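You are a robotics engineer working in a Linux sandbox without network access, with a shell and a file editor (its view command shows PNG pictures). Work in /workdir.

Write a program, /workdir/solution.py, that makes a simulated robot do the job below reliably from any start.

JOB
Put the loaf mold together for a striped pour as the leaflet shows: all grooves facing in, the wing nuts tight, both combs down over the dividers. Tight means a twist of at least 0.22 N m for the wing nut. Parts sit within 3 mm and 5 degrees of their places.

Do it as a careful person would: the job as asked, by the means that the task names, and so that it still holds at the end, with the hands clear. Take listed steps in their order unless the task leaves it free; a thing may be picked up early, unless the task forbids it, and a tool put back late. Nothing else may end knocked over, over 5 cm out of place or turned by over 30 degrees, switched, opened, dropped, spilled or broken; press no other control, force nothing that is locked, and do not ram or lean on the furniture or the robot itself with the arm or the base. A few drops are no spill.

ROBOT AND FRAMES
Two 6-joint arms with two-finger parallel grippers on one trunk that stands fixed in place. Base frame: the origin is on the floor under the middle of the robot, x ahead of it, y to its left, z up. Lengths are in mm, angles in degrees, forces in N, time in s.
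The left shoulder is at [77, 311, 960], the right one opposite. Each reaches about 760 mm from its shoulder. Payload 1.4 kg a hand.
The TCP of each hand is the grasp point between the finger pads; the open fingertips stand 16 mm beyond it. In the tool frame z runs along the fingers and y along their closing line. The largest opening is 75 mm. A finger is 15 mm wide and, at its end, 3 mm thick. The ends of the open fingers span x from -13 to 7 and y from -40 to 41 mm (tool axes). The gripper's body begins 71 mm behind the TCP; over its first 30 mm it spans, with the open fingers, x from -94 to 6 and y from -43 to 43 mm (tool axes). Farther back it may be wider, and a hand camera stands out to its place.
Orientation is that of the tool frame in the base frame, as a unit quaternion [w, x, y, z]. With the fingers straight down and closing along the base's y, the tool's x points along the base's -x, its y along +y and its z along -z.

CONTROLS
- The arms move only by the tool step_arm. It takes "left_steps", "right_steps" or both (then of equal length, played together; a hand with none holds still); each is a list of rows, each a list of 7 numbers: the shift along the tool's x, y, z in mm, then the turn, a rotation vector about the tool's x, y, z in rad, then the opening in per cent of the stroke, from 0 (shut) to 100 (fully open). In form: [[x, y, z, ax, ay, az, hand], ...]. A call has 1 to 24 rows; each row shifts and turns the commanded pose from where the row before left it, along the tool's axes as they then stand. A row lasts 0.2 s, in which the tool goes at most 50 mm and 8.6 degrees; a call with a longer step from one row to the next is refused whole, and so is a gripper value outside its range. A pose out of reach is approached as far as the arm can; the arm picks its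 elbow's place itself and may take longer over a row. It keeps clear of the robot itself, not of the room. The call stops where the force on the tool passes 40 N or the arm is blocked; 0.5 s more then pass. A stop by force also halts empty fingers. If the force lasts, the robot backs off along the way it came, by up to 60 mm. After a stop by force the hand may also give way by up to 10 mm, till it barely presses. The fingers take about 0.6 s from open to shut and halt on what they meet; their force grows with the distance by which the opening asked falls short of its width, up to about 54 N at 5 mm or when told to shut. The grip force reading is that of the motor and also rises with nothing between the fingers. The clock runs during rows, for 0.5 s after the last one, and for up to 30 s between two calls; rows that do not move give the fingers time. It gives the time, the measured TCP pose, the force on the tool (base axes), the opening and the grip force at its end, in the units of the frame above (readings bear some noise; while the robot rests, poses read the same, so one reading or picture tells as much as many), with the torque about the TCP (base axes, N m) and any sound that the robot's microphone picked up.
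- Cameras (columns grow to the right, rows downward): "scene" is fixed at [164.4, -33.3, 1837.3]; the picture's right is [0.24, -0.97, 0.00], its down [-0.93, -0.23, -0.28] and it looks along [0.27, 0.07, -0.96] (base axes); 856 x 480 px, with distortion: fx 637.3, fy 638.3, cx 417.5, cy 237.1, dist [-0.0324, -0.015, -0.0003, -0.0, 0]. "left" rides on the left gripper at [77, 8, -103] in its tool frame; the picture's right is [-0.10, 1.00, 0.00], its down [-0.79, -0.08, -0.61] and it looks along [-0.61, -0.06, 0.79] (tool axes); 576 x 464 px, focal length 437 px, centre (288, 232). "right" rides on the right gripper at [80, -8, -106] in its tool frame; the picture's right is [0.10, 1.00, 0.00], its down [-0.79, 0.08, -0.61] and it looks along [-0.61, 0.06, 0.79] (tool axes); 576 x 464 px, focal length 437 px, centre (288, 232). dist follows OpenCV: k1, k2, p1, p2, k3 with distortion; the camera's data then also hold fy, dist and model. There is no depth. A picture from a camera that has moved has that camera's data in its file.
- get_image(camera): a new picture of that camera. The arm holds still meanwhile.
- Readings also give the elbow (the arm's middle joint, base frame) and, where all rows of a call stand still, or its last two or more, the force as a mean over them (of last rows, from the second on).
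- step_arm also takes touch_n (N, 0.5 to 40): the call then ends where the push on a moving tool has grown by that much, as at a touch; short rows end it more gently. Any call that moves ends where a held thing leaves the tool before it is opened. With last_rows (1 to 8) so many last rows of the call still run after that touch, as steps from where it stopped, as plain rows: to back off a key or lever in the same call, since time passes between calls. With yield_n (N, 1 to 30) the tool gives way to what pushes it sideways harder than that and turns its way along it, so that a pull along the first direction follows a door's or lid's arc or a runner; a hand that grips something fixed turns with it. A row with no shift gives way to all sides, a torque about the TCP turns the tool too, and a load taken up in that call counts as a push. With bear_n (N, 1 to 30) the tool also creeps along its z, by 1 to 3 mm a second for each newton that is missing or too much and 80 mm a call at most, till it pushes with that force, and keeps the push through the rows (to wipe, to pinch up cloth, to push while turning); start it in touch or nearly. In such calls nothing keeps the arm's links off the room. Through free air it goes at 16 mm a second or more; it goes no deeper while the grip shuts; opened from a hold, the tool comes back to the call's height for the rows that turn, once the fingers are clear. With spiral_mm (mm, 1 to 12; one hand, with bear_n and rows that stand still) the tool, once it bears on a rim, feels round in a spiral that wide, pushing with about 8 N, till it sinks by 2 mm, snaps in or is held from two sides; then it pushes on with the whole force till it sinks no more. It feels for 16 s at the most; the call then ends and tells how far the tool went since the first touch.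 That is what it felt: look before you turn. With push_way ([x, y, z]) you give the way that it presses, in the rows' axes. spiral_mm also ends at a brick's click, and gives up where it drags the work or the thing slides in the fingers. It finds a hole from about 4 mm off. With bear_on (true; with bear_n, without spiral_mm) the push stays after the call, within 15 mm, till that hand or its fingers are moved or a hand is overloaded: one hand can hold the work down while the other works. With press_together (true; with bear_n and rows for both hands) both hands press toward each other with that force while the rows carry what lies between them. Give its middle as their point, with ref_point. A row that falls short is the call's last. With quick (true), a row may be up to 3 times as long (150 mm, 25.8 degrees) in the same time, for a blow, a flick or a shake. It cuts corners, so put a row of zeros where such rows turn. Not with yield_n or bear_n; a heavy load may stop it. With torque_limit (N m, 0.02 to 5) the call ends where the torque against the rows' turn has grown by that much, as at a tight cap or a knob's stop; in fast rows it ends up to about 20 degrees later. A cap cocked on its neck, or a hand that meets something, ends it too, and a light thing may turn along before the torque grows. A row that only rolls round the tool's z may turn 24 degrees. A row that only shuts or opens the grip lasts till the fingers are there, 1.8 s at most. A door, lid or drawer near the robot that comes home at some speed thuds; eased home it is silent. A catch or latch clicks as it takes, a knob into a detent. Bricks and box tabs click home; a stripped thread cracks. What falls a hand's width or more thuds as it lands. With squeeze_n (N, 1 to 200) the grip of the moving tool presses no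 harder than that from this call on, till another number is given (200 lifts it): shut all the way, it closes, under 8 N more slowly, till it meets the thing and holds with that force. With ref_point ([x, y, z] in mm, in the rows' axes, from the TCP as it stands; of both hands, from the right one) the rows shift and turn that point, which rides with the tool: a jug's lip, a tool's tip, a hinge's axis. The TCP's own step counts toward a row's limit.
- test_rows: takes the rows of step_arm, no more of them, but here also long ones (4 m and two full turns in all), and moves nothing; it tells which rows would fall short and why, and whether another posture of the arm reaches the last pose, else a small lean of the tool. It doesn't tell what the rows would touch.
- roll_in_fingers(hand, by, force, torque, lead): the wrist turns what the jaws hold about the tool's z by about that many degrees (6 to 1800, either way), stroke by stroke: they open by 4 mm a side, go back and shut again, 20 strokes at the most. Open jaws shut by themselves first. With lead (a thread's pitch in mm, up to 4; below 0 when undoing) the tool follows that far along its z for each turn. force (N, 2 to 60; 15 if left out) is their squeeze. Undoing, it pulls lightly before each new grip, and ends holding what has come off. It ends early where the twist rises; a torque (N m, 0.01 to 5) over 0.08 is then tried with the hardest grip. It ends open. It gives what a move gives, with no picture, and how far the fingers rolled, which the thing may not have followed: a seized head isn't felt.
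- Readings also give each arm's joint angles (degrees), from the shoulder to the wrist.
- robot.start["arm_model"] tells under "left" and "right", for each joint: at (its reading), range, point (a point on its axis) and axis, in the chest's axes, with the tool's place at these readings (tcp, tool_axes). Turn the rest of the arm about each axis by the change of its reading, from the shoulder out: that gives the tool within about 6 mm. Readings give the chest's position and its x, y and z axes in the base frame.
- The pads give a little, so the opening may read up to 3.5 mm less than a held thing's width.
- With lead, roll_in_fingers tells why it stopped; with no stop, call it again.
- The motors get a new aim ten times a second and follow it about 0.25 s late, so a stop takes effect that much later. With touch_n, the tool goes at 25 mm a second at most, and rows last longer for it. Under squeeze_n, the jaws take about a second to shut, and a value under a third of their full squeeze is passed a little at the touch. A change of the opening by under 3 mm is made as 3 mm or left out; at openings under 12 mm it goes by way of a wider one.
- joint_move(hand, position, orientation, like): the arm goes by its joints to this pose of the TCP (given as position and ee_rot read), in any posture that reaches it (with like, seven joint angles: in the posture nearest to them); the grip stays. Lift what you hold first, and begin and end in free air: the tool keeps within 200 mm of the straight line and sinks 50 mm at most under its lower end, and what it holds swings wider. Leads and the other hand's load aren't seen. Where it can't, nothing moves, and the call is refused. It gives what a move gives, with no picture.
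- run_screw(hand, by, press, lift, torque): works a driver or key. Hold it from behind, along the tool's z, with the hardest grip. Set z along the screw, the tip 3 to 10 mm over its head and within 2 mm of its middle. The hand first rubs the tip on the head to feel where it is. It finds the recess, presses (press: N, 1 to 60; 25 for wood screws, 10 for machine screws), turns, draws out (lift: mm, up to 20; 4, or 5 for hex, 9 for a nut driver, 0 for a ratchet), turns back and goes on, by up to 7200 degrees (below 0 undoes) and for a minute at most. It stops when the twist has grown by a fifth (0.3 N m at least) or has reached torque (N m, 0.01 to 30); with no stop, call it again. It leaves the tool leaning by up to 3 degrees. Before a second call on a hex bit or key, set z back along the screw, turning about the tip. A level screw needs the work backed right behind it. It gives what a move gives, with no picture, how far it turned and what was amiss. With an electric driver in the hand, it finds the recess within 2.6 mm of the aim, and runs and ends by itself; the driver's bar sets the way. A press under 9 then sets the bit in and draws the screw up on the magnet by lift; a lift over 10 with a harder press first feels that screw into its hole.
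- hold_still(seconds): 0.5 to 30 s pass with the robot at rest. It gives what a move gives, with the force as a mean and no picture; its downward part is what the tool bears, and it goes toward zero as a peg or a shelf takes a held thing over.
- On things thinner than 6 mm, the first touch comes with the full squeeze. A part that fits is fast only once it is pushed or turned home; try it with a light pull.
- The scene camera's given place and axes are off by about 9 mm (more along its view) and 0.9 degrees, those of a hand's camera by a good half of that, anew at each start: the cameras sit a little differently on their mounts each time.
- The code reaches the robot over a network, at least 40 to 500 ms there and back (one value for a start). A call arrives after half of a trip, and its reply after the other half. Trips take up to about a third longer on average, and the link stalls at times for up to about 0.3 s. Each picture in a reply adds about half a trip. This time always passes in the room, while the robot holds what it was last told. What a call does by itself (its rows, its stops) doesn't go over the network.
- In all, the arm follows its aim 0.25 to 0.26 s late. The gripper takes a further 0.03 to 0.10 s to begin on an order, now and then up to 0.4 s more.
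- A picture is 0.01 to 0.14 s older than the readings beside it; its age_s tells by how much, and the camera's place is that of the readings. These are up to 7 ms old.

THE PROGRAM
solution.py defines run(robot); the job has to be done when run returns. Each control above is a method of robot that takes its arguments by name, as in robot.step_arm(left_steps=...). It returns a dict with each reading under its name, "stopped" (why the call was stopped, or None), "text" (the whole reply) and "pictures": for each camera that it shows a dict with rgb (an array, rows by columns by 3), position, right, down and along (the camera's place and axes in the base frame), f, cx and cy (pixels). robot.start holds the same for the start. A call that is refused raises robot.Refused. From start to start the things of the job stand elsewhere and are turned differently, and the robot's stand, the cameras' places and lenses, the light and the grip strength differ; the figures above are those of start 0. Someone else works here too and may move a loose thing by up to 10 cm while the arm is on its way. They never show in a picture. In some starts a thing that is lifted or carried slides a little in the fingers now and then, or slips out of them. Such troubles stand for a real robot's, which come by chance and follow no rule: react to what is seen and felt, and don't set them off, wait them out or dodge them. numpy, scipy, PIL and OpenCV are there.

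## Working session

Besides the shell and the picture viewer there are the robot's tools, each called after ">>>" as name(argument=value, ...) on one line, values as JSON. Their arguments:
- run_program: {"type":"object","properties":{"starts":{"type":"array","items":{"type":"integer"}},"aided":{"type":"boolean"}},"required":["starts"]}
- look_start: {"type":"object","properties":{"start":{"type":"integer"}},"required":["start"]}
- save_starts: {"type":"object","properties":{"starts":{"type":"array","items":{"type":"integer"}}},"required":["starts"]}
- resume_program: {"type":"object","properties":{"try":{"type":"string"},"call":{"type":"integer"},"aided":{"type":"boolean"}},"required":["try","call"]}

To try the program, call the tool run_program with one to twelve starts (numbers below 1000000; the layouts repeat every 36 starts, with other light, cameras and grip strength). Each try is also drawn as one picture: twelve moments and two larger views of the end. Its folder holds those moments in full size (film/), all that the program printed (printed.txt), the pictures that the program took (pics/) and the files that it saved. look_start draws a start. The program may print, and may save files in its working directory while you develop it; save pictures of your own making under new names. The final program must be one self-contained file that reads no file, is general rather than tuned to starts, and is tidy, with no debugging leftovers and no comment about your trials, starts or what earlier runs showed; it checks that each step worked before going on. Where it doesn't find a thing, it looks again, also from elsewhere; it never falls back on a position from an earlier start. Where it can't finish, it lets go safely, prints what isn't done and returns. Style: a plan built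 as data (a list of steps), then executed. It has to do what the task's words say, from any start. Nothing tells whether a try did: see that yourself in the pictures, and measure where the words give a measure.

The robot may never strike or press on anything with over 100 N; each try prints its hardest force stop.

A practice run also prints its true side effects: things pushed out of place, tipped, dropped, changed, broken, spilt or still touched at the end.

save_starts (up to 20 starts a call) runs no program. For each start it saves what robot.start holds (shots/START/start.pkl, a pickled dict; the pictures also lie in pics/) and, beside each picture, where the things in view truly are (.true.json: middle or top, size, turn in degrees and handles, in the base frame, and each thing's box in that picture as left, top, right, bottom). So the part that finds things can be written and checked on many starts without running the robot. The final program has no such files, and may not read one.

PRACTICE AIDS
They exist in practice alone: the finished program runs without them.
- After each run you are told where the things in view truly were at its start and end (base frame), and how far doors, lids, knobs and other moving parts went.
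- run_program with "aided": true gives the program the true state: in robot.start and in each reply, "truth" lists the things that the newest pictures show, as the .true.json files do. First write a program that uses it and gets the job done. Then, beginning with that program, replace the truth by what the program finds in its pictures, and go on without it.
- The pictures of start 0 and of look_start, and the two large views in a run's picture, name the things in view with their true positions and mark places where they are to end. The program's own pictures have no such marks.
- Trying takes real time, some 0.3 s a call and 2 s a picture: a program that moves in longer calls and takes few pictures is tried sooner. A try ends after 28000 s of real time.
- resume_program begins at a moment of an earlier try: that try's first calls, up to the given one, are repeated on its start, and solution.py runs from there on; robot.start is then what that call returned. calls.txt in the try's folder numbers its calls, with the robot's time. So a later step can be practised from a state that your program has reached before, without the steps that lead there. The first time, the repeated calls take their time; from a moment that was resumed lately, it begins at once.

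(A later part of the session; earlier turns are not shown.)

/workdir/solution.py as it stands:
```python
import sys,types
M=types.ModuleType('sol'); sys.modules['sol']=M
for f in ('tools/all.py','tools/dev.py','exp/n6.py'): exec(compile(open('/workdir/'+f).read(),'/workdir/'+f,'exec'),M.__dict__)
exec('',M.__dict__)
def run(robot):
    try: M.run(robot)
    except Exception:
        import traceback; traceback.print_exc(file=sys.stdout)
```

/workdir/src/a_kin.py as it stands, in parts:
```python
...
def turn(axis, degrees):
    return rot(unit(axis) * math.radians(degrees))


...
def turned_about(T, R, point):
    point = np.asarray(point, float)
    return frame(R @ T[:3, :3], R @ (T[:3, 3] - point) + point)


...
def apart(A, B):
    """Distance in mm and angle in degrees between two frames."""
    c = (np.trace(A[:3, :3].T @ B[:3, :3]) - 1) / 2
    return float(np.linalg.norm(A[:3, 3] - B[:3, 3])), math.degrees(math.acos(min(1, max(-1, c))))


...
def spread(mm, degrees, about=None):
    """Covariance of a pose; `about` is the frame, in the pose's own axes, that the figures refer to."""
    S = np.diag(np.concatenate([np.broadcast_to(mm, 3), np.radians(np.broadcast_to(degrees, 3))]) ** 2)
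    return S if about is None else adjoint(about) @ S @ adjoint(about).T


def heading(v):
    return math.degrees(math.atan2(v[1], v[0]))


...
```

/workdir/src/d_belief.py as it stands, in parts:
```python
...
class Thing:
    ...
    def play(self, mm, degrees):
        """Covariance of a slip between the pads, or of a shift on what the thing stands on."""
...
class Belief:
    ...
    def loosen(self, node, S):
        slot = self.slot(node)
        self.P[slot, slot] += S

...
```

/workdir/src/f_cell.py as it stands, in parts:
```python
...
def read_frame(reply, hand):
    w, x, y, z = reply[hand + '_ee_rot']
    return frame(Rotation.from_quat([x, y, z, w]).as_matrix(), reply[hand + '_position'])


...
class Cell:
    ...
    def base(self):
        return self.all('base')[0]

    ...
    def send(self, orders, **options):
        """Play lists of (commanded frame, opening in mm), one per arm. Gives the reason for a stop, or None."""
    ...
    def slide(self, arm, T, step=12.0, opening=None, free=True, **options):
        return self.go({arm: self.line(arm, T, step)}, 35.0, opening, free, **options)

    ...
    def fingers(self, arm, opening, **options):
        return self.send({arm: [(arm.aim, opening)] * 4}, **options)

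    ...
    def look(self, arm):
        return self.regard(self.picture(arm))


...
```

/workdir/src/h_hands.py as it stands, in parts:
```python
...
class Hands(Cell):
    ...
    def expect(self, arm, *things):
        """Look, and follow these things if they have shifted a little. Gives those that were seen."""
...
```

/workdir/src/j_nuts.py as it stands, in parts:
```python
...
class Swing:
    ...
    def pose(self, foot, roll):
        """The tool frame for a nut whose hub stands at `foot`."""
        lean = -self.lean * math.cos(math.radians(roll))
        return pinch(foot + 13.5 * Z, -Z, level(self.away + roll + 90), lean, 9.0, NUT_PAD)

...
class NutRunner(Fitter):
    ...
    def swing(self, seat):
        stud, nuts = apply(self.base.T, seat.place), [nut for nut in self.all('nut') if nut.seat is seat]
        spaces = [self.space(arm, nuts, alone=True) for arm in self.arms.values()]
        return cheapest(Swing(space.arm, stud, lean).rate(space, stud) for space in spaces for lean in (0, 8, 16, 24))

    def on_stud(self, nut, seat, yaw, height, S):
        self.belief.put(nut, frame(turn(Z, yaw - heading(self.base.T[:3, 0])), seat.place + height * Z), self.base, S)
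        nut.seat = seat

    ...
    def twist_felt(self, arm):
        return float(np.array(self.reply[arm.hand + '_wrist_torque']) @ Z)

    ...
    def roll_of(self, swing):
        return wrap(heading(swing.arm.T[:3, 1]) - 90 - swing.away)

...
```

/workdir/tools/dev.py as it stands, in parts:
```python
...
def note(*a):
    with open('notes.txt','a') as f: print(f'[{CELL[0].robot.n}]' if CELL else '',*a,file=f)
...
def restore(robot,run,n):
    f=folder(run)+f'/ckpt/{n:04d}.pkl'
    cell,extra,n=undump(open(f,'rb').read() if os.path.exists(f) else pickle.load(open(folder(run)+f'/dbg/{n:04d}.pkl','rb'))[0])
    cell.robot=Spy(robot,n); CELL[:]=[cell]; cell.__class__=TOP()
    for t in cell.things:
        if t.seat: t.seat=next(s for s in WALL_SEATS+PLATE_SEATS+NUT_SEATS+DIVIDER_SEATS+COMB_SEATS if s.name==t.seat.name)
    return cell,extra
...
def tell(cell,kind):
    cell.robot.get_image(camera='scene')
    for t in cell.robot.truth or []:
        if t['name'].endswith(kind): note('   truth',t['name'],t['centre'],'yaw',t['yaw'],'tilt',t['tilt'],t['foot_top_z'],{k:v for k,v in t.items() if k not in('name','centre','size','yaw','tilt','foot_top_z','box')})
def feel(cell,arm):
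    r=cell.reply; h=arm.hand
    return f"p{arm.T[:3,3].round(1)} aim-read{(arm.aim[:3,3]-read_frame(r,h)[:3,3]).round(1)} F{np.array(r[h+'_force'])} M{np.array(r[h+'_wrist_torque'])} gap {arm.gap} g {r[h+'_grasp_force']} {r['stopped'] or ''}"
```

```bash
cd /workdir; cat src/i_fitting.py src/j_nuts.py; cat tools/dev.py tools/mk.py exp/i1.py exp/n6.py
```

```text
# ---------------------------------------------------------------- fitting the parts

def ends(shape, share=0.85):
    return np.array([share * shape.bounds[0, 0] * X, share * shape.bounds[1, 0] * X])


class Fitter(Hands):
    """Puts parts into their seats."""

    def seated(self, kind):
        return [thing for thing in self.all(kind) if thing.seat]

    def goal(self, seat, pose):
        """Where a part has to come down, given how the parts that guide it truly stand."""
        guides = self.seated(seat.guide)
        if guides:
            def offset(point, guide):
                return (apply(guide.local @ inv(guide.nominal), point) - point) * [1, 1, 0]

            points = apply(pose, ends(SHAPES[seat.kind])) * [1, 1, 0] + WALL_TOP * Z
            a, b = (offset(p, min(guides, key=lambda guide: np.linalg.norm(guide.nominal[:3, 3] - p))) for p in points)
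            shift, length = (a + b) / 2, pose[:3, 0]
            if seat.kind == 'comb':
                shift += length * (np.mean([offset(points.mean(0), divider) for divider in self.seated('divider')], 0) - shift) @ length
            pose = shifted(pose @ frame(rot(Z * ((b - a) @ pose[:3, 1]) / np.linalg.norm(points[1] - points[0]))), shift)
        return self.base.T @ pose

    def misfit(self, thing, goal):
        """The largest sideways miss of a part's lower ends, and their heights above the goal."""
        points = ends(thing.shape)
        d = apply(inv(goal) @ thing.T, points) - points
        return float(np.linalg.norm(d[:, :2], axis=1).max()), d[:, 2]

    def look_at_work(self, arm, both=True, thing=None):
        self.belief.loosen(self.base, self.base.play(0.15, 0.05))
        eyes, thing = (self.other(arm), arm) if both and self.watched else (arm,), thing or arm.held
        return any([thing in self.expect(eye, self.base, thing) for eye in eyes])

    def line_up(self, arm, goal, height, tolerance):
        """Hold the part just above its goal and correct what the cameras show to be off."""
        for attempt in range(4):
            self.lower(arm, shifted(goal(), height * Z), 6.0)
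            self.look_at_work(arm, attempt == 0)
            miss, heights = self.misfit(arm.held, goal())
            note('   line up', dT(goal(), arm.held.T), round(miss, 2))
            if miss < tolerance and abs(heights.mean() - height) < 2:
                break

    def stir(self, arm, T, radius, sink=0.0):
        """Lead the held part round T in a widening spiral, and back."""
        hand = T @ inv(arm.held.local)
        offsets = [radius * (k + 5) / 25 * level(50 * k) - sink * k / 20 * Z for k in range(21)] + [-sink * Z]
        waypoints = [arm.tool.solve(shifted(hand, d)) for d in offsets]
        if min(map(slack, waypoints)) < 0:
            raise Trouble('a seat is out of reach')
        self.go({arm: waypoints}, free=False)

    def engage(self, arm, goal, height):
        """Get the part's lower edge past this height."""
        for attempt in range(6):
            self.line_up(arm, goal, height + 3, 0.6)
            self.lower(arm, shifted(goal(), (height - 5) * Z), 2.0, free=False)
            for radius in (2.5 + 0.4 * attempt, 4.0 + 0.6 * attempt, None):
                self.look_at_work(arm, False)
                heights = self.misfit(arm.held, goal())[1]
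                note('   engage', dT(goal(), arm.held.T), heights - height, feel(self, arm))
                if heights.max() < height - 2.0:
                    return
                if radius:
                    self.stir(arm, shifted(goal(), (height - 4) * Z), radius, 2.0)
            self.belief.loosen(arm.held, arm.held.play(0.5, 1))
        raise Trouble(f'a {arm.held.kind} does not go in')

    def bring(self, move, seat, goal):
        """Hold the part over its seat, with the other hand's camera watching."""
        arm, thing = move.arm, move.thing
        self.carry(arm, move.grip, shifted(goal, (seat.entry + 15) * Z), [goal])
        keep_clear = [arm.boxes(arm.tool.solve(goal @ move.grip.local), move.grip.opening)]
        points = apply(shifted(goal, seat.entry * Z), ends(thing.shape))
        self.watched = self.watch(self.other(arm), [thing, *(self.seated(seat.guide) or [self.base])], points, keep_clear)
        self.look_at_work(arm)

    def insert(self, move, seat):
        arm, thing, grip = move.arm, move.thing, move.grip
        note('INSERT', seat.name)

        def goal():
            return self.goal(seat, move.pose)

        self.bring(move, seat, goal())
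        self.engage(arm, goal, seat.entry)
        self.sink(arm, goal)
        self.centre(arm, lambda: self.base.T @ move.pose @ frame(None, 0.5 * Y * (seat.kind == 'wall')))
        self.let_go(arm, grip, thing.T, self.base, spread([0.6, 0.6, 1.0], 0.5))
        thing.seat, thing.nominal = seat, move.pose
        self.look_at_work(arm, True, thing)
        note('   seated', dT(thing.nominal, thing.local))

    def sink(self, arm, goal):
        """Push the engaged part down to its seat, shaking it where it sticks."""
        for attempt in range(7):
            self.lower(arm, shifted(goal(), -2 * Z), 4.0, free=False, touch_n=12)
            self.look_at_work(arm, attempt > 0)
            heights = self.misfit(arm.held, goal())[1]
            note('   sunk', dT(goal(), arm.held.T), heights, feel(self, arm))
            if heights.mean() < 2.5:
                return
            self.stir(arm, shifted(goal(), max(heights.mean() - 8, -3) * Z), 2.5 + 0.6 * attempt, 3.0)
        raise Trouble(f'a {arm.held.kind} does not go down')

    def centre(self, arm, goal):
        """Shift the part on its seat to the middle of its play."""
        push = np.zeros(3)
        for _ in range(4):
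            off = (arm.held.middle - apply(goal(), arm.held.shape.middle)) * [1, 1, 0]
            note('   centre', off)
            if np.linalg.norm(off) < 0.8:
                break
            push = 0.6 * push - 0.7 * off
            self.lower(arm, shifted(goal(), push - 0.5 * Z), 2.0, free=False)
            self.look_at_work(arm, False)


# ---------------------------------------------------------------- the wing nuts

WING_SPAN, PITCH, THREAD = 35.0, 1.0, STUD_TOP - WALL_TOP
WING_OPENING = 50.0
TIGHT = 0.4


class Swing:
    """The half turn over which one arm can hold a nut on a stud by its wing tips.

    Rolls count counter-clockwise from the direction away from the shoulder. Far out, the hand leans about the tips."""

    def __init__(self, arm, stud, lean):
        self.arm, self.lean, self.away = arm, lean, heading(stud - shoulder(arm.hand))
        self.first, self.cost = 90, math.inf

    def pose(self, foot, roll):
        """The tool frame for a nut whose hub stands at `foot`."""
        lean = -self.lean * math.cos(math.radians(roll))
        return pinch(foot + 13.5 * Z, -Z, level(self.away + roll + 90), lean, 9.0, NUT_PAD)

    def rate(self, space, stud):
        rolls, spare = np.arange(-115, 116, 5), []
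        for roll in rolls:
            q = self.arm.tool.solve(self.pose(stud, roll))
            spare.append(slack(q) if slack(q) < 0 or roll % 15 else min(slack(q), space.room(q, WING_OPENING, None, 15)))
        windows = [min(spare[k - 38:k + 1]) for k in range(38, len(rolls))]
        best = int(np.argmax(windows))
        if windows[best] > 2:
            self.first, self.cost = rolls[38 + best] - 5, self.lean / 8 + 15 / windows[best]
        return self


class NutRunner(Fitter):
    """Starts the nuts on their studs and turns them tight."""

    def swing(self, seat):
        stud, nuts = apply(self.base.T, seat.place), [nut for nut in self.all('nut') if nut.seat is seat]
        spaces = [self.space(arm, nuts, alone=True) for arm in self.arms.values()]
        return cheapest(Swing(space.arm, stud, lean).rate(space, stud) for space in spaces for lean in (0, 8, 16, 24))

    def on_stud(self, nut, seat, yaw, height, S):
        self.belief.put(nut, frame(turn(Z, yaw - heading(self.base.T[:3, 0])), seat.place + height * Z), self.base, S)
        nut.seat = seat

    def start_nut(self, move, seat):
        """Set the nut on the stud until it is seen to have centred itself on the thread."""
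        arm, nut = move.arm, move.thing
        note('START', seat.name)

        def goal():
            return self.base.T @ move.pose @ frame(turn(Z, heading((inv(self.base.T @ move.pose) @ nut.T)[:3, 0])))

        self.bring(move, seat, self.base.T @ move.pose)
        for attempt in range(6):
            self.line_up(arm, goal, 3, 0.7)
            self.lower(arm, shifted(goal(), -3 * Z), 2.0, free=False)
            if attempt:
                self.stir(arm, shifted(goal(), -3 * Z), 1.5 + 0.5 * attempt)
            self.check_grip(arm, move.grip.width)
            self.belief.loosen(nut, nut.play(0.5, 8))
            self.look_at_work(arm)
            note('   pressed', dT(self.base.T @ move.pose, nut.T), feel(self, arm))
            off = (inv(goal()) @ nut.T)[:3, 3]
            if np.linalg.norm(off[:2]) < 0.7 and off[2] < 0.2:
                yaw = heading(nut.T[:3, 0])
                self.let_go(arm, move.grip, nut.T, self.base, spread(1, 1))
                self.on_stud(nut, seat, yaw, -0.7, spread([0.15, 0.15, 0.6], [0.3, 0.3, 10]))
                if not self.look_at_work(arm, True, nut):
                    raise Lost(nut)
                note('   started', dT(move.pose, nut.local))
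                return
        raise Trouble('a nut does not take on its thread')

    def twist_felt(self, arm):
        return float(np.array(self.reply[arm.hand + '_wrist_torque']) @ Z)

    def roll(self, swing, nut, start, end, step, lift=0.0, press=0.0, **options):
        """Lead the hand round the nut from one roll to another. Gives the reason for a stop, or None."""
        rolls = np.linspace(start, end, max(1, math.ceil(abs(end - start) / step)) + 1)[1:]
        foot, arm = nut.T[:3, 3], swing.arm
        heights = [lift * math.sin(math.pi * (roll - start) / (end - start)) if lift else PITCH * (roll - start) / 360 - press for roll in rolls]
        return self.go({arm: [arm.tool.solve(swing.pose(foot + h * Z, roll)) for roll, h in zip(rolls, heights)]}, **options)

    def roll_of(self, swing):
        return wrap(heading(swing.arm.T[:3, 1]) - 90 - swing.away)

    def pinch_wings(self, swing, nut):
        """Shut the fingers on the wing tips at the start of a stroke. Gives the roll at which that is."""
        arm = swing.arm
        for attempt in range(6):
            roll = swing.first + 8 - (swing.first + 8 + swing.away + 90 - heading(nut.T[:3, 0])) % 180
            if abs(roll - self.roll_of(swing)) > 12:
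                self.roll(swing, nut, self.roll_of(swing), roll, 7.5, 4.0, opening=WING_OPENING)
            else:
                self.slide(arm, swing.pose(nut.T[:3, 3], roll), opening=WING_OPENING)
            self.belief.loosen(self.base, self.base.play(0.2, 0.1))
            seen = self.expect(arm, self.base, nut)
            mm = apart(arm.T, swing.pose(nut.T[:3, 3], self.roll_of(swing)))[0]
            skew = wrap(heading(nut.T[:3, 0]) - heading(arm.T[:3, 1]), 180)
            if (mm < 2.0 and abs(skew) < 9) or attempt >= 3:
                self.shut(arm, 'wings')
                note('   wings', nut in seen, round(mm, 1), 'skew', round(skew), 'height', round(nut.local[2, 3] - STUD_TOP, 2), 'roll', round(roll), 'gap', arm.gap)
                if arm.gap > WING_SPAN - 5:
                    return self.roll_of(swing)
                self.fingers(arm, WING_OPENING)
                self.belief.loosen(nut, spread([0, 0, 0.3], [0, 0, 25]))
        raise Trouble('cannot get hold of the wings of a nut')

    def tighten(self, seat):
        nut, swing = next(nut for nut in self.all('nut') if nut.seat is seat), self.swing(seat)
        if swing is None:
            raise Trouble(f'{seat.name} cannot be turned from here')
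        arm, last = swing.arm, swing.first - 180
        note('TIGHTEN', seat.name, arm.hand, swing.lean, swing.first)
        roll = swing.first + 8 - (swing.first + 8 + swing.away + 90 - heading(nut.T[:3, 0])) % 180
        poses = [swing.pose(nut.T[:3, 3], r) for r in range(last, swing.first + 1, 30)]
        self.reach(arm, shifted(swing.pose(nut.T[:3, 3], roll), 22 * Z), WING_OPENING, poses)
        self.expect(arm, self.base, nut)
        for _ in range(int(2 * THREAD / PITCH) + 14):
            roll = self.pinch_wings(swing, nut)
            left = nut.local[2, 3] - WALL_TOP
            stopped = self.roll(swing, nut, roll, last, 7.5 if left > 1.8 else 3.0, press=2.5 if left > THREAD - 2 else 0.5, free=False, torque_limit=0.2)
            note('   stroke', round(self.roll_of(swing)), feel(self, arm))
            tight = (stopped or self.twist_felt(arm) > 0.15) and self.torque_up(swing)
            turned = roll - self.roll_of(swing)
            self.on_stud(nut, seat, heading(arm.T[:3, 1]), nut.local[2, 3] - STUD_TOP - PITCH * turned / 360, spread([0.15, 0.15, 0.3], [0.3, 0.3, 6]))
            self.go({arm: [arm.q]}, free=False)
            self.fingers(arm, WING_OPENING)
            if tight:
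                self.slide(arm, shifted(arm.T, 25 * Z))
                self.belief.loosen(self.base, self.base.play(1, 1))
                self.expect(arm, self.base, nut)
                note('   tight', round(nut.local[2, 3] - WALL_TOP, 2))
                return
        raise Trouble(f'{seat.name} does not get tight')

    def torque_up(self, swing):
        """Wind the wrist on in small steps. True once the nut bears the twist that counts as tight."""
        arm, start = swing.arm, self.roll_of(swing)
        while start - self.roll_of(swing) < 20 and slack(inverse(arm.hand, arm.aim)) > 2:
            aim = turned_about(arm.aim, turn(Z, -1.5), arm.aim[:3, 3])
            self.send({arm: [(aim, 0.0)] * 4})
            note('      wind', round(self.roll_of(swing), 1), round(apart(arm.aim, read_frame(self.reply, arm.hand))[1], 1), feel(self, arm))
            if self.twist_felt(arm) > TIGHT:
                return True
        return False
# development harness: exec'd after the sources, inside module 'sol'
import os,copy,traceback
class Spy:
    def __init__(s,robot,n=0): s.r=robot; s.start=robot.start; s.Refused=robot.Refused; s.n=n; s.truth=robot.start.get('truth'); s.log=open('replies.txt','w')
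    def __getattr__(s,k):
        f=getattr(s.r,k)
        def g(**a):
            s.n+=1; r=f(**a)
            if r.get('truth'): s.truth=r['truth']
            if k!='get_image':
                s.log.write(f"#{s.n} {k} { {x:(len(v) if isinstance(v,list) and x.endswith('steps') else v) for x,v in a.items()} }\n{r['text']}\n"); s.log.flush()
            return r
        return g
TAG=['']
def note(*a):
    with open('notes.txt','a') as f: print(f'[{CELL[0].robot.n}]' if CELL else '',*a,file=f)
CELL=[]
_regard=Cell.regard
def regard(self,view,*a,**k):
    raw=dump(self) if RAW else None
    m=_regard(self,view,*a,**k)
    os.makedirs('dbg',exist_ok=True); n=self.robot.n
    im=overlay(view,self.things,[(gripper_shape(a.gap),a.T) for a in self.arms.values()])
    cv2.putText(im,f'{n} {view.camera.parent.hand[0] if view.camera.parent else "s"} {TAG[0]}',(3,im.shape[0]-6),0,0.5,(0,255,255),1)
    cv2.imwrite(f'dbg/{n:04d}.jpg',im,[1,88])
    if raw: pickle.dump((raw,view.picture,view.camera.parent.hand if view.camera.parent else 'scene'),open(f'dbg/{n:04d}.pkl','wb'))
    with open('looks.txt','a') as f:
        print(n,TAG[0],' '.join(f"{t.kind[:3]}{self.things.index(t)}:{x.support:.2f}/{x.seen:.0f}/{getattr(x,'surprise',0):.0f}{'' if x.good else '!'}" for t,x in m.items()),file=f)
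    return m
Cell.regard=regard
RAW=True
_vinit=View.__init__
def vinit(self,picture,*a,**k): self.picture=picture; _vinit(self,picture,*a,**k)
View.__init__=vinit
def dump(cell,extra=None):
    fs={k:cell.__dict__.pop(k) for k,v in list(cell.__dict__.items()) if callable(v)}
    try: return dump0(cell,extra)
    finally: cell.__dict__.update(fs)
def dump0(cell,extra=None):
    r,rep=cell.robot,cell.reply; cell.robot=None; cell.reply={k:v for k,v in rep.items() if k!='pictures'}
    hs={a:a.hulls for a in cell.arms.values()}
    for a in hs: a.hulls={}
    try: return pickle.dumps((cell,extra,r.n))
    finally:
        cell.robot,cell.reply=r,rep
        for a,h in hs.items(): a.hulls=h
def ckpt(cell,extra=None):
    os.makedirs('ckpt',exist_ok=True); open(f'ckpt/{cell.robot.n:04d}.pkl','wb').write(dump(cell,extra)); note('checkpoint',TAG[0])
def undump(b):
    cell,extra,n=pickle.loads(b)
    for t in cell.things:
        if t.kind in SHAPES: t.shape=SHAPES[t.kind]
    return cell,extra,n
def restore(robot,run,n):
    f=folder(run)+f'/ckpt/{n:04d}.pkl'
    cell,extra,n=undump(open(f,'rb').read() if os.path.exists(f) else pickle.load(open(folder(run)+f'/dbg/{n:04d}.pkl','rb'))[0])
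    cell.robot=Spy(robot,n); CELL[:]=[cell]; cell.__class__=TOP()
    for t in cell.things:
        if t.seat: t.seat=next(s for s in WALL_SEATS+PLATE_SEATS+NUT_SEATS+DIVIDER_SEATS+COMB_SEATS if s.name==t.seat.name)
    return cell,extra
def start_no(): return int(os.getcwd().split('start')[-1].split('_')[0])
def TOP():
    c=Cell
    while c.__subclasses__(): c=c.__subclasses__()[0]
    return c
def truth_cell(robot):
    cell=TOP()(Spy(robot)); CELL[:]=[cell]
    for t in all_truth(start_no()):
        k,T=truth_pose(t)
        up=inv(frame(T[:3,:3]))
        S=spread([2,2,.3],[.1,.1,2],up) if k not in('nut',) and t['tilt']<1 else spread(2,8 if k=='nut' else 3)
        cell.add(Thing(k,T),S)
    cell.mark_clips()
    return cell
def tell(cell,kind):
    cell.robot.get_image(camera='scene')
    for t in cell.robot.truth or []:
        if t['name'].endswith(kind): note('   truth',t['name'],t['centre'],'yaw',t['yaw'],'tilt',t['tilt'],t['foot_top_z'],{k:v for k,v in t.items() if k not in('name','centre','size','yaw','tilt','foot_top_z','box')})
def feel(cell,arm):
    r=cell.reply; h=arm.hand
    return f"p{arm.T[:3,3].round(1)} aim-read{(arm.aim[:3,3]-read_frame(r,h)[:3,3]).round(1)} F{np.array(r[h+'_force'])} M{np.array(r[h+'_wrist_torque'])} gap {arm.gap} g {r[h+'_grasp_force']} {r['stopped'] or ''}"
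# mk.py EXP [assignments]: solution.py that runs exp/EXP.py under the harness;  mk.py final: the real thing
import sys,glob
if sys.argv[1]=='final':
    open('/workdir/solution.py','w').write(''.join(l for f in sorted(glob.glob('/workdir/src/*.py')) for l in open(f) if not l.strip().startswith('note(')))
else:
    open('/workdir/solution.py','w').write(f'''import sys,types
M=types.ModuleType('sol'); sys.modules['sol']=M
for f in ('tools/all.py','tools/dev.py','exp/{sys.argv[1]}.py'): exec(compile(open('/workdir/'+f).read(),'/workdir/'+f,'exec'),M.__dict__)
exec({';'.join(sys.argv[2:])!r},M.__dict__)
def run(robot):
    try: M.run(robot)
    except Exception:
        import traceback; traceback.print_exc(file=sys.stdout)
''')
SEATS=WALL_SEATS+PLATE_SEATS+NUT_SEATS+DIVIDER_SEATS+COMB_SEATS
FROM=None
def fit(cell,seat):
    TAG[0]=seat.name
    for n in range(4):
        P=[Planner(cell,th) for th in cell.all(seat.kind) if not th.seat]
        m=cheapest(p.direct(seat) for p in P)
        if m:
            cell.take(m)
            if seat.kind=='nut': cell.start_nut(m,seat); ckpt(cell); cell.tighten(seat)
            else: cell.insert(m,seat)
            return
        m=cheapest(p.regrip(seat) for p in P) or cheapest(p.fetch() for p in P)
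        cell.take(m); cell.put_down(m)
def run(robot):
    if FROM:
        cell,_=restore(robot,*FROM); cell.__class__=TOP()
        for t in cell.things:
            if t.seat: t.seat=next(s for s in WALL_SEATS+PLATE_SEATS+NUT_SEATS+DIVIDER_SEATS+COMB_SEATS if s.name==t.seat.name)
    else:
        cell=truth_cell(robot)
        for a in cell.arms.values():
            v=cell.picture(a); cell.check_mount(a,v); cell.regard(v)
        for a in cell.arms.values():
            cell.park(a); cell.look(a)
        for a in cell.arms.values():
            cell.watch(a,[cell.base],[cell.base.middle]); cell.look(a)
    for seat in SEATS:
        if any(t.seat is seat for t in cell.things): continue
        fit(cell,seat); ckpt(cell)
def run(robot):
    cell,_=restore(robot,22,262); R=cell.arms['right']; nut=R.held; seat=NUT_SEATS[3]; cell.look(R)
    g=min(grips('nut',np.eye(4)),key=lambda g:np.dot(apart(inv(nut.local),g.local),[1,2]))
    m=Move(0,R,nut,g,min(seat.poses,key=lambda p:apart(cell.base.T@p,nut.T)[1]))
    cell.bring=lambda *a:None
    cell.start_nut(m,seat); del cell.bring; ckpt(cell); cell.tighten(seat); tell(cell,'nut'); ckpt(cell)
```

```bash
cd /workdir; cat tools/all.py tools/dbg.py tools/off.py tools/sub.py tools/v.py; cat exp/t_plan.py; ls exp old runs; ls shots/0 shots/0/pics
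```

```text
import glob as _g
for _f in sorted(_g.glob('/workdir/src/*.py'))+['/workdir/tools/dbg.py']: exec(compile(open(_f).read(),_f,'exec'))
# debugging helpers (exec after the sources)
import sys,pickle,json,glob
sys.path.insert(0,'/workdir/tools')
from mont import load,grid,folder
np.set_printoptions(precision=2,suppress=True,linewidth=220)
def overlay(view,things,extra=(),sc=1,crop=None):
    im=cv2.resize(np.ascontiguousarray(view.rgb[:,:,::-1]),None,fx=sc,fy=sc,interpolation=cv2.INTER_CUBIC)
    for th in things:
        t=Trace(view,th.shape,th.T,[(o.shape,o.T) for o in things if o is not th]+list(extra),3.0)
        if not t.count: continue
        t.probe(4)
        for u,s in zip((t.uv+.5)*sc-.5,t.support()):
            c=(0,255,0) if s>.5 else (0,0,255)
            x,y=int(u[0]+.5),int(u[1]+.5); im[y:y+1+(sc>1.5),x:x+1+(sc>1.5)]=c
    if crop: im=im[int(crop[1]*sc):int(crop[3]*sc),int(crop[0]*sc):int(crop[2]*sc)]
    return np.ascontiguousarray(im)
def truth_pose(t):
    k=t['name'].split()[-1]; R=turn(Z,t['yaw']+{'plate':-90,'comb':90,'board':90,'leaflet':0}.get(k,0)); c=np.array(t['centre'],float)
    if k=='leaflet': return k,frame(R@turn(X,-27),c+R@[0,-96,0]+[0,0,740-c[2]])
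    if k=='nut' and t['tilt']>45: R=R@turn(X,90); c[2]=755.5 if c[2]>752 else 747.5; return k,frame(R,c-R@SHAPES[k].middle)
    if k=='wall' and t['tilt']>45: R=R@turn(X,90); return k,frame(R,c-R@SHAPES[k].middle)
    if k=='wall': return k,frame(R,c-R@SHAPES[k].middle)
    return k,frame(R,[*c[:2],t['foot_top_z'][0]])
def all_truth(s):
    th={}
    for c in ('scene','left','right'):
        for t in json.load(open(f'/workdir/shots/{s%36}/pics/000_{c}.true.json'))['things']: th[(t['name'],tuple(t['centre']))]=t
    return list(th.values())
def read_pose(r,h):
    q=r[h+'_ee_rot']; return frame(Rotation.from_quat([*q[1:],q[0]]).as_matrix(),r[h+'_position'])
def classpic(v):
    pal=dict(white=[255,255,255],wood=[60,130,190],blue=[200,80,0],teal=[160,160,0],pink=[180,80,255],yellow=[0,255,255],dark=[40,40,40])
    return sum(v.share[c][...,None]*np.float32(p) for c,p in pal.items()).astype(np.uint8)
def dT(A,B): return twist(inv(A)@B)*[1,1,1,57.3,57.3,57.3]
# offline: exec(open('/workdir/tools/off.py').read())
import sys
sys.modules['sol']=sys.modules['__main__']
exec(open('/workdir/tools/all.py').read()); exec(open('/workdir/tools/dev.py').read()); Cell.regard=_regard
def shot(run,n):
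    raw,pic,hand=pickle.load(open(folder(run)+f'/dbg/{n:04d}.pkl','rb')); cell=undump(raw)[0]; arm=cell.arms[hand]
    return cell,arm,View(pic,arm.camera,np.median(arm.casts,0))
def sub(f,a,b):
    f='/workdir/'+f if not f.startswith('/') else f
    s=open(f).read(); assert s.count(a)==1,(f,a[:80],s.count(a)); open(f,'w').write(s.replace(a,b))
# v.py RUN FROM TO [COLS] [SCALE] [CROP] : montage of the overlay pictures
import sys,glob,cv2,os
sys.path.insert(0,'/workdir/tools')
from mont import folder,grid
a=sys.argv; fs=sorted(glob.glob(folder(a[1])+'/dbg/*.jpg')); n=lambda f:int(os.path.basename(f)[:4])
if ',' in a[2]: want=eval(a[2]); fs=[f for f in fs if n(f) in want]
else: fs=[f for f in fs if int(a[2])<=n(f)<=int(a[3])]
sc=float(a[5]) if len(a)>5 else 1; c=eval(a[6]) if len(a)>6 else (0,0,999,999)
print([n(f) for f in fs])
grid([cv2.resize(cv2.imread(f)[c[1]:c[3],c[0]:c[2]],None,fx=sc,fy=sc,interpolation=cv2.INTER_AREA if sc<1 else cv2.INTER_CUBIC) for f in fs],int(a[4]) if len(a)>4 else 3)
exec(open('/workdir/tools/off.py').read())
def offline_cell(s):
    class R: start=pickle.load(open(f'/workdir/shots/{s}/start.pkl','rb'))
    c=Cell(R)
    for t in all_truth(s):
        k,T=truth_pose(t)
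        if k!='leaflet': c.add(Thing(k,T),spread(1,1))
    d=[t for t in all_truth(s) if t['name'].endswith('comb')]
    B=min(c.all('board'),key=lambda t:t.T[1,3]).T
    if B[1,3]<0: c.table.near=round((B[0,3]-201-180)/50)*50+180; c.table.right=round((B[1,3]-330+490)/50)*50-490
    return c
def base_target(c):
    ys=[t.T[1,3] for t in c.all('board')]; y=np.mean(ys) if len(ys)==2 else c.base.T[1,3]
    return frame(turn(Z,90),[max(c.table.near+70,350),y,TABLE])
if __name__=='__main__':
  for s in eval(sys.argv[1]):
    c=offline_cell(s); B=base_target(c); out=[]; t0=time.time()
    c.reserved=[placed(c.base.shape.hull,between(c.base.T,B,u)) for u in (0,.5,1)]
    lean=lambda m:round(math.degrees(math.acos(min(1,-(m.thing.T@m.grip.local)[2,2]))))
    show=lambda m:f'{m.arm.hand[0]}{lean(m)}({m.cost:.0f})'
    for n in c.all('nut')+c.all('wall'):
        if separation(placed(n.shape.hull,n.T),np.vstack(c.reserved))<8:
            m=Planner(c,n).fetch()
            if m: out.append('clear:'+show(m)); n.local=m.rest
            else: out.append('clearFAIL'); c.forget(n)
    c.base.local=B; c.reserved=[]
    for seat in WALL_SEATS+PLATE_SEATS+NUT_SEATS+DIVIDER_SEATS+COMB_SEATS:
        txt=seat.kind[0].upper()
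        for n in range(4):
            P=[Planner(c,th) for th in c.all(seat.kind) if th.parent is None]
            if not P: txt+='?'; break
            m=cheapest(p.direct(seat) for p in P)
            if m: txt+=show(m); m.thing.local,m.thing.parent=m.pose,c.base; break
            m=cheapest(p.regrip(seat) for p in P); sep='>'
            if not m: m=cheapest(p.fetch() for p in P); sep='~'
            if not m or n==3: th=P[0].thing; txt+='FAIL'+str(th.middle.round()); th.local,th.parent=seat.poses[0],c.base; break
            txt+=show(m)+sep; m.thing.local=m.rest
        out.append(txt)
    print(s,c.base.T[:2,3].round(),' '.join(out),f'{time.time()-t0:.0f}s',flush=True)
exp:
e1.py
e2.py
e3.py
e4.py
e5.py
fit0.py
h1.py
i1.py
mini.py
n1.py
n2.py
n3.py
n4.py
n5.py
n6.py
nlib.py
t_arm.py
t_arm2.py
t_ba.py
t_class.py
t_dims.py
t_ekf.py
t_finger0.py
t_finger1.py
t_nut0.py
t_p2.py
t_plan.py
t_play.py
t_play2.py
t_play3.py
t_space.py
t_stat.py
t_table.py
t_trunk.py

old:
dbg1.py
src1

runs:
003_start0
004_start0
005_start0
005_start8
006_start0
006_start8
007_start8
008_start8
009_start8
010_start8
011_start8
012_start8
013_start8
014_start19
015_start8
016_start17
016_start7
016_start9
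017_start9
018_start9
019_start17
020_start17
021_start17
022_start17
023_start17
shots/0:
pics
start.pkl

shots/0/pics:
000_left.json
000_left.png
000_left.true.json
000_right.json
000_right.png
000_right.true.json
000_scene.json
000_scene.png
000_scene.true.json
```

View /workdir/start0/pics/000_scene.png

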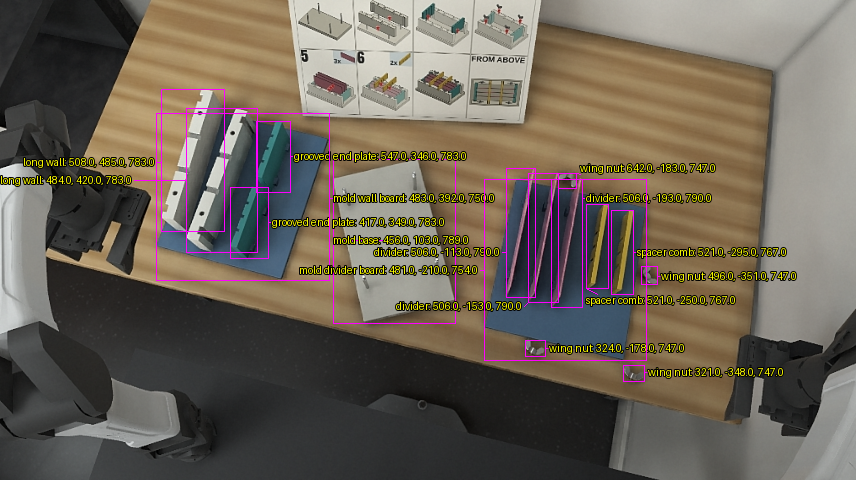

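```bash
cd /workdir; sed -n '/\[36[0-9]\]/,/\[39[0-9]\]/p' runs/023_start17/notes.txt | cut -c1-190 | head -40; ls runs/023_start17/dbg | sed -n '/03[6-9]/p' | grep pkl | tr '\n' ' '; ls runs/023_start17; tail -20 runs/023_start17/printed.txt | cut -c1-200
```

```text
[362]    stroke -109 p[345.8 -95.3 851.3] aim-read[-1.5  0.1  0.8] F[-1.7 -1.3  0.3] M[-0.03 -0.13  0.05] gap 34.0 g 30.8 
[370]    wings True 1.2 skew 0 height -6.37 roll 72 gap 34.0
[373]    stroke -109 p[345.8 -95.1 851. ] aim-read[-0.5 -1.4  0.4] F[-0.1  0.2  1.4] M[-0.05  0.07  0.07] gap 34.0 g 31.0 
[382]    wings True 0.9 skew 0 height -6.92 roll 71 gap 34.0
[383]    stroke 44 p[344.3 -95.2 851.4] aim-read[0. 0. 0.] F[0.1 0.5 1.9] M[-0.04 -0.02  0.  ] gap 34.0 g 31.1 stopped in row 11 (right hand): the torque grew by the amount asked; the comman
[384]       wind 43.4 1.2 p[344.3 -95.4 851.3] aim-read[0.1 0.2 0.1] F[1.  0.8 0.1] M[-0.01  0.    0.08] gap 34.0 g 31.2 
[385]       wind 42.8 2.0 p[344.3 -95.5 851.2] aim-read[0.1 0.3 0.1] F[-0.6  0.6 -1.7] M[-0.05  0.02  0.16] gap 34.0 g 30.9 
[386]       wind 41.6 2.4 p[344.3 -95.5 851.2] aim-read[0.1 0.3 0.1] F[ 0.8 -0.1 -0.5] M[0.02 0.12 0.15] gap 34.0 g 31.2 
[387]       wind 40.3 2.6 p[344.3 -95.5 851.2] aim-read[0.1 0.3 0.1] F[-0.4 -0.2 -0.5] M[-0.05  0.03  0.18] gap 34.0 g 31.5 
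[388]       wind 38.8 2.6 p[344.3 -95.4 851.2] aim-read[0.1 0.2 0.1] F[-0.4 -0.6  0.1] M[0.   0.03 0.21] gap 34.0 g 30.9 
[389]       wind 37.4 2.7 p[344.3 -95.3 851.1] aim-read[0.2 0.1 0.1] F[-0.5 -1.   0.1] M[0.01 0.04 0.16] gap 34.0 g 31.3 
[390]       wind 36.1 2.8 p[344.5 -95.2 851.1] aim-read[0.  0.  0.1] F[0.7 0.5 2. ] M[-0.02  0.06  0.2 ] gap 34.0 g 31.6 
0367.pkl 0369.pkl 0377.pkl 0379.pkl 0381.pkl calls.txt
ckpt
dbg
film
film.png
looks.txt
notes.txt
pics
printed.txt
replies.txt
solution.py
Traceback (most recent call last):
  File "solution.py", line 6, in run
    try: M.run(robot)
         ~~~~~^^^^^^^
  File "/workdir/exp/n6.py", line 6, in run
    cell.start_nut(m,seat); del cell.bring; ckpt(cell); cell.tighten(seat); tell(cell,'nut'); ckpt(cell)
                                                        ~~~~~~~~~~~~^^^^^^
  File "/workdir/src/j_nuts.py", line 138, in tighten
    raise Trouble(f'{seat.name} does not get tight')
sol.Trouble: wing nut 4 does not get tight
```

```bash
cd /workdir; cat > exp/n7.py <<'E'
def run(robot):
    cell,_=restore(robot,'23_17',381); R=cell.arms['right']; seat=NUT_SEATS[3]; nut=next(n for n in cell.all('nut') if n.seat is seat)
    cell.look(R); sw=cell.swing(seat); note(sw.first,sw.lean,heading(cell.base.T[:3,0]),heading(nut.T[:3,0]))
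    cell.send({R:[(R.aim,0.)]*6},squeeze_n=200); note(feel(cell,R))
    r0=cell.roll_of(sw)
    cell.roll(sw,nut,r0,r0-90,3.0,press=.5,free=False,torque_limit=.2); note(cell.roll_of(sw),feel(cell,R))
    def wind(n,top,d=2.0):
        for k in range(n):
            aim=turned_about(R.aim,turn(Z,-d),R.aim[:3,3]); cell.send({R:[(aim,0.)]*4})
            note('wind',round(cell.roll_of(sw),1),round(apart(R.aim,read_frame(cell.reply,'right'))[1],1),feel(cell,R))
            if cell.twist_felt(R)>top: break
    def free():
        cell.on_stud(nut,seat,heading(R.T[:3,1])+OFF,nut.local[2,3]-STUD_TOP,spread([.15,.15,.3],[.3,.3,12]))
        cell.go({R:[R.q]},free=False); cell.fingers(R,WING_OPENING); cell.belief.loosen(cell.base,cell.base.play(1,1)); cell.expect(R,cell.base,nut)
        note('base',heading(cell.base.T[:3,0]),'nut',heading(nut.local[:3,0]),nut.local[2,3]-WALL_TOP)
    OFF=0
    wind(10,.5); free()
    roll=sw.first+8-(sw.first+8+sw.away+10-heading(nut.T[:3,0]))%180
    note('hub roll',roll)
    cell.roll(sw,nut,cell.roll_of(sw),roll,7.5,4.0,opening=WING_OPENING); cell.expect(R,cell.base,nut)
    cell.slide(R,sw.pose(nut.T[:3,3],roll)); cell.look(R)
    cell.send({R:[(R.aim,0.)]*6},squeeze_n=200); note(feel(cell,R))
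    wind(25,1.0,2.5); OFF=115; free(); tell(cell,'nut')
E
python tools/mk.py n7
```

```text
(no output)
```

>>> resume_program(try="023_start17", call=381, aided=true)

```text
start 17: the program ran to its end; ended at 662 s after 50 calls; force stops 0; side effects: none; picture: runs/024_start17/film.png
truly, at the start (base frame, mm): mold base middle [413.0, -24.0, 789.0], turned -96.0 degrees; long wall middle [482.0, 480.0, 775.0], turned 152.0 degrees; grooved end plate middle [444.0, 220.0, 783.0], turned -94.0 degrees; long wall middle [384.0, 297.0, 783.0], turned -4.0 degrees; grooved end plate middle [314.0, 228.0, 783.0], turned -94.0 degrees; divider middle [401.0, -213.0, 790.0], turned 1.0 degrees; divider middle [401.0, -253.0, 790.0], turned 1.0 degrees; divider middle [402.0, -293.0, 790.0], turned 1.0 degrees; spacer comb middle [417.0, -349.0, 767.0], turned -89.0 degrees; spacer comb middle [418.0, -394.0, 767.0], turned -89.0 degrees; wing nut middle [190.0, -269.0, 747.0], turned -93.0 degrees; wing nut middle [233.0, 24.0, 747.0], turned -138.0 degrees; wing nut middle [196.0, -114.0, 747.0], turned 142.0 degrees; wing nut middle [309.0, -427.0, 755.0], turned -89.0 degrees; mold divider board middle [377.0, -310.0, 754.0], turned -89.0 degrees; mold wall board middle [382.0, 269.0, 750.0], turned -94.0 degrees
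truly, at the end (base frame, mm): mold base middle [413.0, -25.0, 789.0], turned -96.0 degrees; long wall middle [353.0, -19.0, 796.0], turned 84.0 degrees; grooved end plate middle [402.0, -131.0, 796.0], turned -96.0 degrees; long wall middle [474.0, -32.0, 796.0], turned -96.0 degrees; grooved end plate middle [425.0, 81.0, 796.0], turned 84.0 degrees; divider middle [401.0, -213.0, 790.0], turned 1.0 degrees; divider middle [401.0, -253.0, 790.0], turned 1.0 degrees; divider middle [402.0, -293.0, 790.0], turned 1.0 degrees; spacer comb middle [417.0, -349.0, 767.0], turned -89.0 degrees; spacer comb middle [418.0, -394.0, 767.0], turned -89.0 degrees; wing nut middle [190.0, -269.0, 747.0], turned -93.0 degrees; wing nut middle [233.0, 24.0, 747.0], turned -138.0 degrees; wing nut middle [196.0, -114.0, 747.0], turned 142.0 degrees; wing nut middle [344.0, -95.0, 840.0], turned 115.0 degrees; mold divider board middle [377.0, -310.0, 754.0], turned -89.0 degrees; loaf mold leaflet middle [653.0, -43.0, 873.0], turned -90.0 degrees
```

```bash
cd /workdir; cut -c1-170 runs/024_start17/notes.txt; cat runs/024_start17/printed.txt | tail -5; grep -i "heard\|sound" runs/024_start17/replies.txt | sort | uniq -c
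```

```text
[382] 70 0 -96.29811764986725 16.87680292368905
[383] p[344.6 -95.2 851.8] aim-read[ 1.1 -0.9 -1. ] F[-1.5 -0.7  0. ] M[ 0.05 -0.18  0.  ] gap 33.8 g 53.1 
[384] 44.62676375057606 p[344.3 -95.2 851.7] aim-read[0. 0. 0.] F[0.  0.7 1.4] M[-0.05 -0.08 -0.04] gap 33.8 g 53.0 stopped in row 10 (right hand): the torque grew by the
[385] wind 44.1 1.4 p[344.2 -95.3 851.6] aim-read[0.1 0.1 0.1] F[-0.5 -1.1 -1.2] M[ 0.04 -0.04  0.08] gap 33.8 g 52.9 
[386] wind 42.8 2.2 p[344.3 -95.3 851.5] aim-read[0.1 0.1 0.1] F[ 0.9 -1.3 -0.5] M[0.01 0.16 0.13] gap 33.8 g 52.5 
[387] wind 40.7 2.1 p[344.3 -95.4 851.6] aim-read[0.1 0.2 0. ] F[ 0.4 -0.4  0. ] M[0.05 0.09 0.16] gap 33.8 g 53.0 
[388] wind 39.4 2.8 p[344.3 -95.4 851.6] aim-read[0.1 0.2 0. ] F[ 1.1 -0.5 -1.6] M[-0.04  0.07  0.2 ] gap 33.8 g 53.1 
[389] wind 37.4 2.8 p[344.3 -95.3 851.6] aim-read[0.1 0.1 0. ] F[-0.1 -0.5 -0.4] M[-0.08  0.    0.23] gap 33.8 g 53.0 
[390] wind 35.2 2.6 p[344.3 -95.3 851.6] aim-read[ 0.2  0.1 -0.1] F[-0.1 -0.3 -1.4] M[0.   0.14 0.21] gap 33.8 g 53.2 
[391] wind 33.7 3.1 p[344.4 -95.2 851.4] aim-read[0.1 0.  0.1] F[0.  0.  0.6] M[-0.03  0.05  0.22] gap 33.8 g 52.9 
[392] wind 31.5 2.9 p[344.6 -95.2 851.5] aim-read[0. 0. 0.] F[0.2 0.2 0.7] M[0.03 0.15 0.29] gap 33.8 g 52.6 
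[393] wind 29.6 3.0 p[344.6 -95.3 851.6] aim-read[ 0.   0.1 -0.1] F[ 0.5  0.  -0.4] M[-0.05  0.14  0.26] gap 33.8 g 52.6 
[394] wind 27.9 3.3 p[344.5 -95.3 851.4] aim-read[0.2 0.1 0. ] F[ 0.5 -0.6 -0.5] M[-0.04  0.02  0.32] gap 33.8 g 53.1 
[397] base -96.35356788690723 nut -109.45476442076213 0.14654443434565678
[397] hub roll -71.50695436379493
[402] p[346.2 -95.  851.1] aim-read[-0.5 -0.4  1.5] F[ 0.9  0.4 -1.1] M[-0.03  0.02 -0.04] gap 13.5 g 52.7 
[403] wind -73.8 0.5 p[346.4 -95.3 851.2] aim-read[-0.7 -0.1  1.5] F[0.8 0.4 1.2] M[-0.14  0.02 -0.04] gap 13.3 g 52.7 
[404] wind -76.6 0.2 p[346.4 -95.2 851.3] aim-read[-0.6 -0.2  1.6] F[ 1.7 -0.2 -0.3] M[-0.12  0.04 -0.07] gap 13.1 g 53.0 
[405] wind -78.8 0.6 p[346.4 -95.2 851.3] aim-read[-0.5 -0.2  1.7] F[0.6 1.1 0.4] M[-0.02  0.01 -0.01] gap 12.9 g 52.8 
[406] wind -80.4 1.3 p[346.6 -95.4 851.4] aim-read[-0.7  0.1  1.8] F[1.5 0.  1.7] M[-0.07  0.08  0.05] gap 12.9 g 52.9 
[407] wind -82.0 2.2 p[346.2 -95.4 851.6] aim-read[-0.2  0.1  1.8] F[1.  0.6 0.2] M[-0.12  0.22  0.26] gap 13.1 g 53.5 
[408] wind -84.0 2.7 p[346.3 -95.3 851.7] aim-read[-0.3 -0.1  1.8] F[ 3.4 -0.1  0.2] M[-0.18  0.26  0.3 ] gap 13.1 g 53.2 
[409] wind -86.5 2.7 p[346.3 -95.4 851.6] aim-read[-0.2  0.   2.1] F[ 1.2  1.  -0.1] M[-0.15  0.13  0.29] gap 13.1 g 52.5 
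[410] wind -88.8 2.9 p[346.3 -95.3 851.7] aim-read[-0.2 -0.1  2.1] F[ 1.9  0.1 -1.2] M[-0.12  0.31  0.38] gap 13.1 g 52.9 
[411] wind -91.2 3.0 p[346.2 -95.4 851.6] aim-read[-0.   0.   2.3] F[0.8 0.4 0. ] M[-0.2   0.08  0.4 ] gap 13.1 g 53.2 
[412] wind -93.1 3.7 p[346.3 -95.4 851.7] aim-read[-0.1  0.   2.3] F[ 1.   0.8 -0.1] M[-0.24  0.13  0.44] gap 13.1 g 52.9 
[413] wind -95.9 3.4 p[346.5 -95.2 851.6] aim-read[-0.3 -0.3  2.5] F[ 1.5  0.5 -0.1] M[-0.25  0.15  0.45] gap 13.1 g 52.7 
[414] wind -98.1 3.6 p[346.4 -95.2 851.6] aim-read[-0.1 -0.3  2.6] F[ 1.  -0.4  0.4] M[-0.24  0.16  0.47] gap 13.1 g 52.6 
[415] wind -100.5 3.7 p[346.5 -95.2 851.7] aim-read[-0.2 -0.3  2.6] F[1.5 1.4 0. ] M[-0.31  0.09  0.5 ] gap 13.1 g 52.7 
[416] wind -102.9 3.9 p[346.4 -95.3 851.7] aim-read[-0.1 -0.3  2.8] F[1.2 0.9 0.4] M[-0.22  0.22  0.52] gap 13.3 g 52.9 
[417] wind -104.9 4.3 p[346.5 -95.3 851.7] aim-read[-0.1 -0.3  2.8] F[0.9 1.9 0.8] M[-0.32  0.13  0.55] gap 13.3 g 52.9 
[418] wind -107.3 4.4 p[346.5 -95.3 851.8] aim-read[-0.1 -0.3  2.8] F[1.3 1.9 0.3] M[-0.26  0.16  0.59] gap 13.3 g 52.7 
[419] wind -109.9 4.3 p[346.5 -95.2 851.9] aim-read[-0.1 -0.5  2.8] F[ 2.1  1.4 -0.7] M[-0.28  0.22  0.59] gap 13.3 g 53.3 
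[420] wind -112.3 4.4 p[346.5 -95.2 851.9] aim-read[-0.1 -0.5  2.9] F[1.8 0.7 0.6] M[-0.17  0.33  0.61] gap 13.3 g 53.3 
[421] wind -114.6 4.6 p[346.6 -95.1 851.9] aim-read[-0.2 -0.6  3. ] F[1.9 1.2 0. ] M[-0.22  0.32  0.64] gap 13.5 g 53.2 
[422] wind -116.9 4.7 p[346.6 -95.1 852. ] aim-read[-0.2 -0.7  3. ] F[2.6 1.2 0.8] M[-0.19  0.32  0.73] gap 13.5 g 52.7 
[423] wind -119.6 4.5 p[346.2 -94.9 851.9] aim-read[ 0.2 -0.9  3.2] F[2.7 0.8 0.6] M[-0.17  0.34  0.73] gap 13.7 g 52.6 
[424] wind -122.0 4.7 p[346.3 -95.  851.9] aim-read[ 0.1 -0.8  3.3] F[ 2.1  0.9 -0.3] M[-0.23  0.39  0.78] gap 13.9 g 53.2 
[425] wind -122.5 6.7 p[346.3 -95.1 851.9] aim-read[ 0.1 -0.7  3.3] F[ 1.7 -0.2 -0.2] M[-0.07  0.41  0.73] gap 13.7 g 52.9 
[426] wind -122.8 8.8 p[346.1 -95.3 852. ] aim-read[ 0.3 -0.6  3.3] F[2.1 0.1 0.1] M[-0.02  0.4   0.64] gap 13.5 g 53.3 
[427] wind -123.4 10.7 p[346.2 -95.4 852.1] aim-read[ 0.2 -0.5  3.2] F[1.8 1.  0. ] M[-0.11  0.31  0.63] gap 13.3 g 53.2 
[430] base -96.40601511671696 nut -149.2493693470955 0.41469990727556194
[431]    truth wing nut [190.0, -269.0, 747.0] yaw -93.0 tilt 90 [740.0, 755.0] {}
[431]    truth wing nut [233.0, 24.0, 747.0] yaw -138.0 tilt 90 [740.0, 755.0] {}
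[431]    truth wing nut [196.0, -114.0, 747.0] yaw 142.0 tilt 90 [740.0, 755.0] {}
[431]    truth wing nut [344.0, -95.0, 840.0] yaw 115.0 tilt 0 [831.0, 850.0] {}
```

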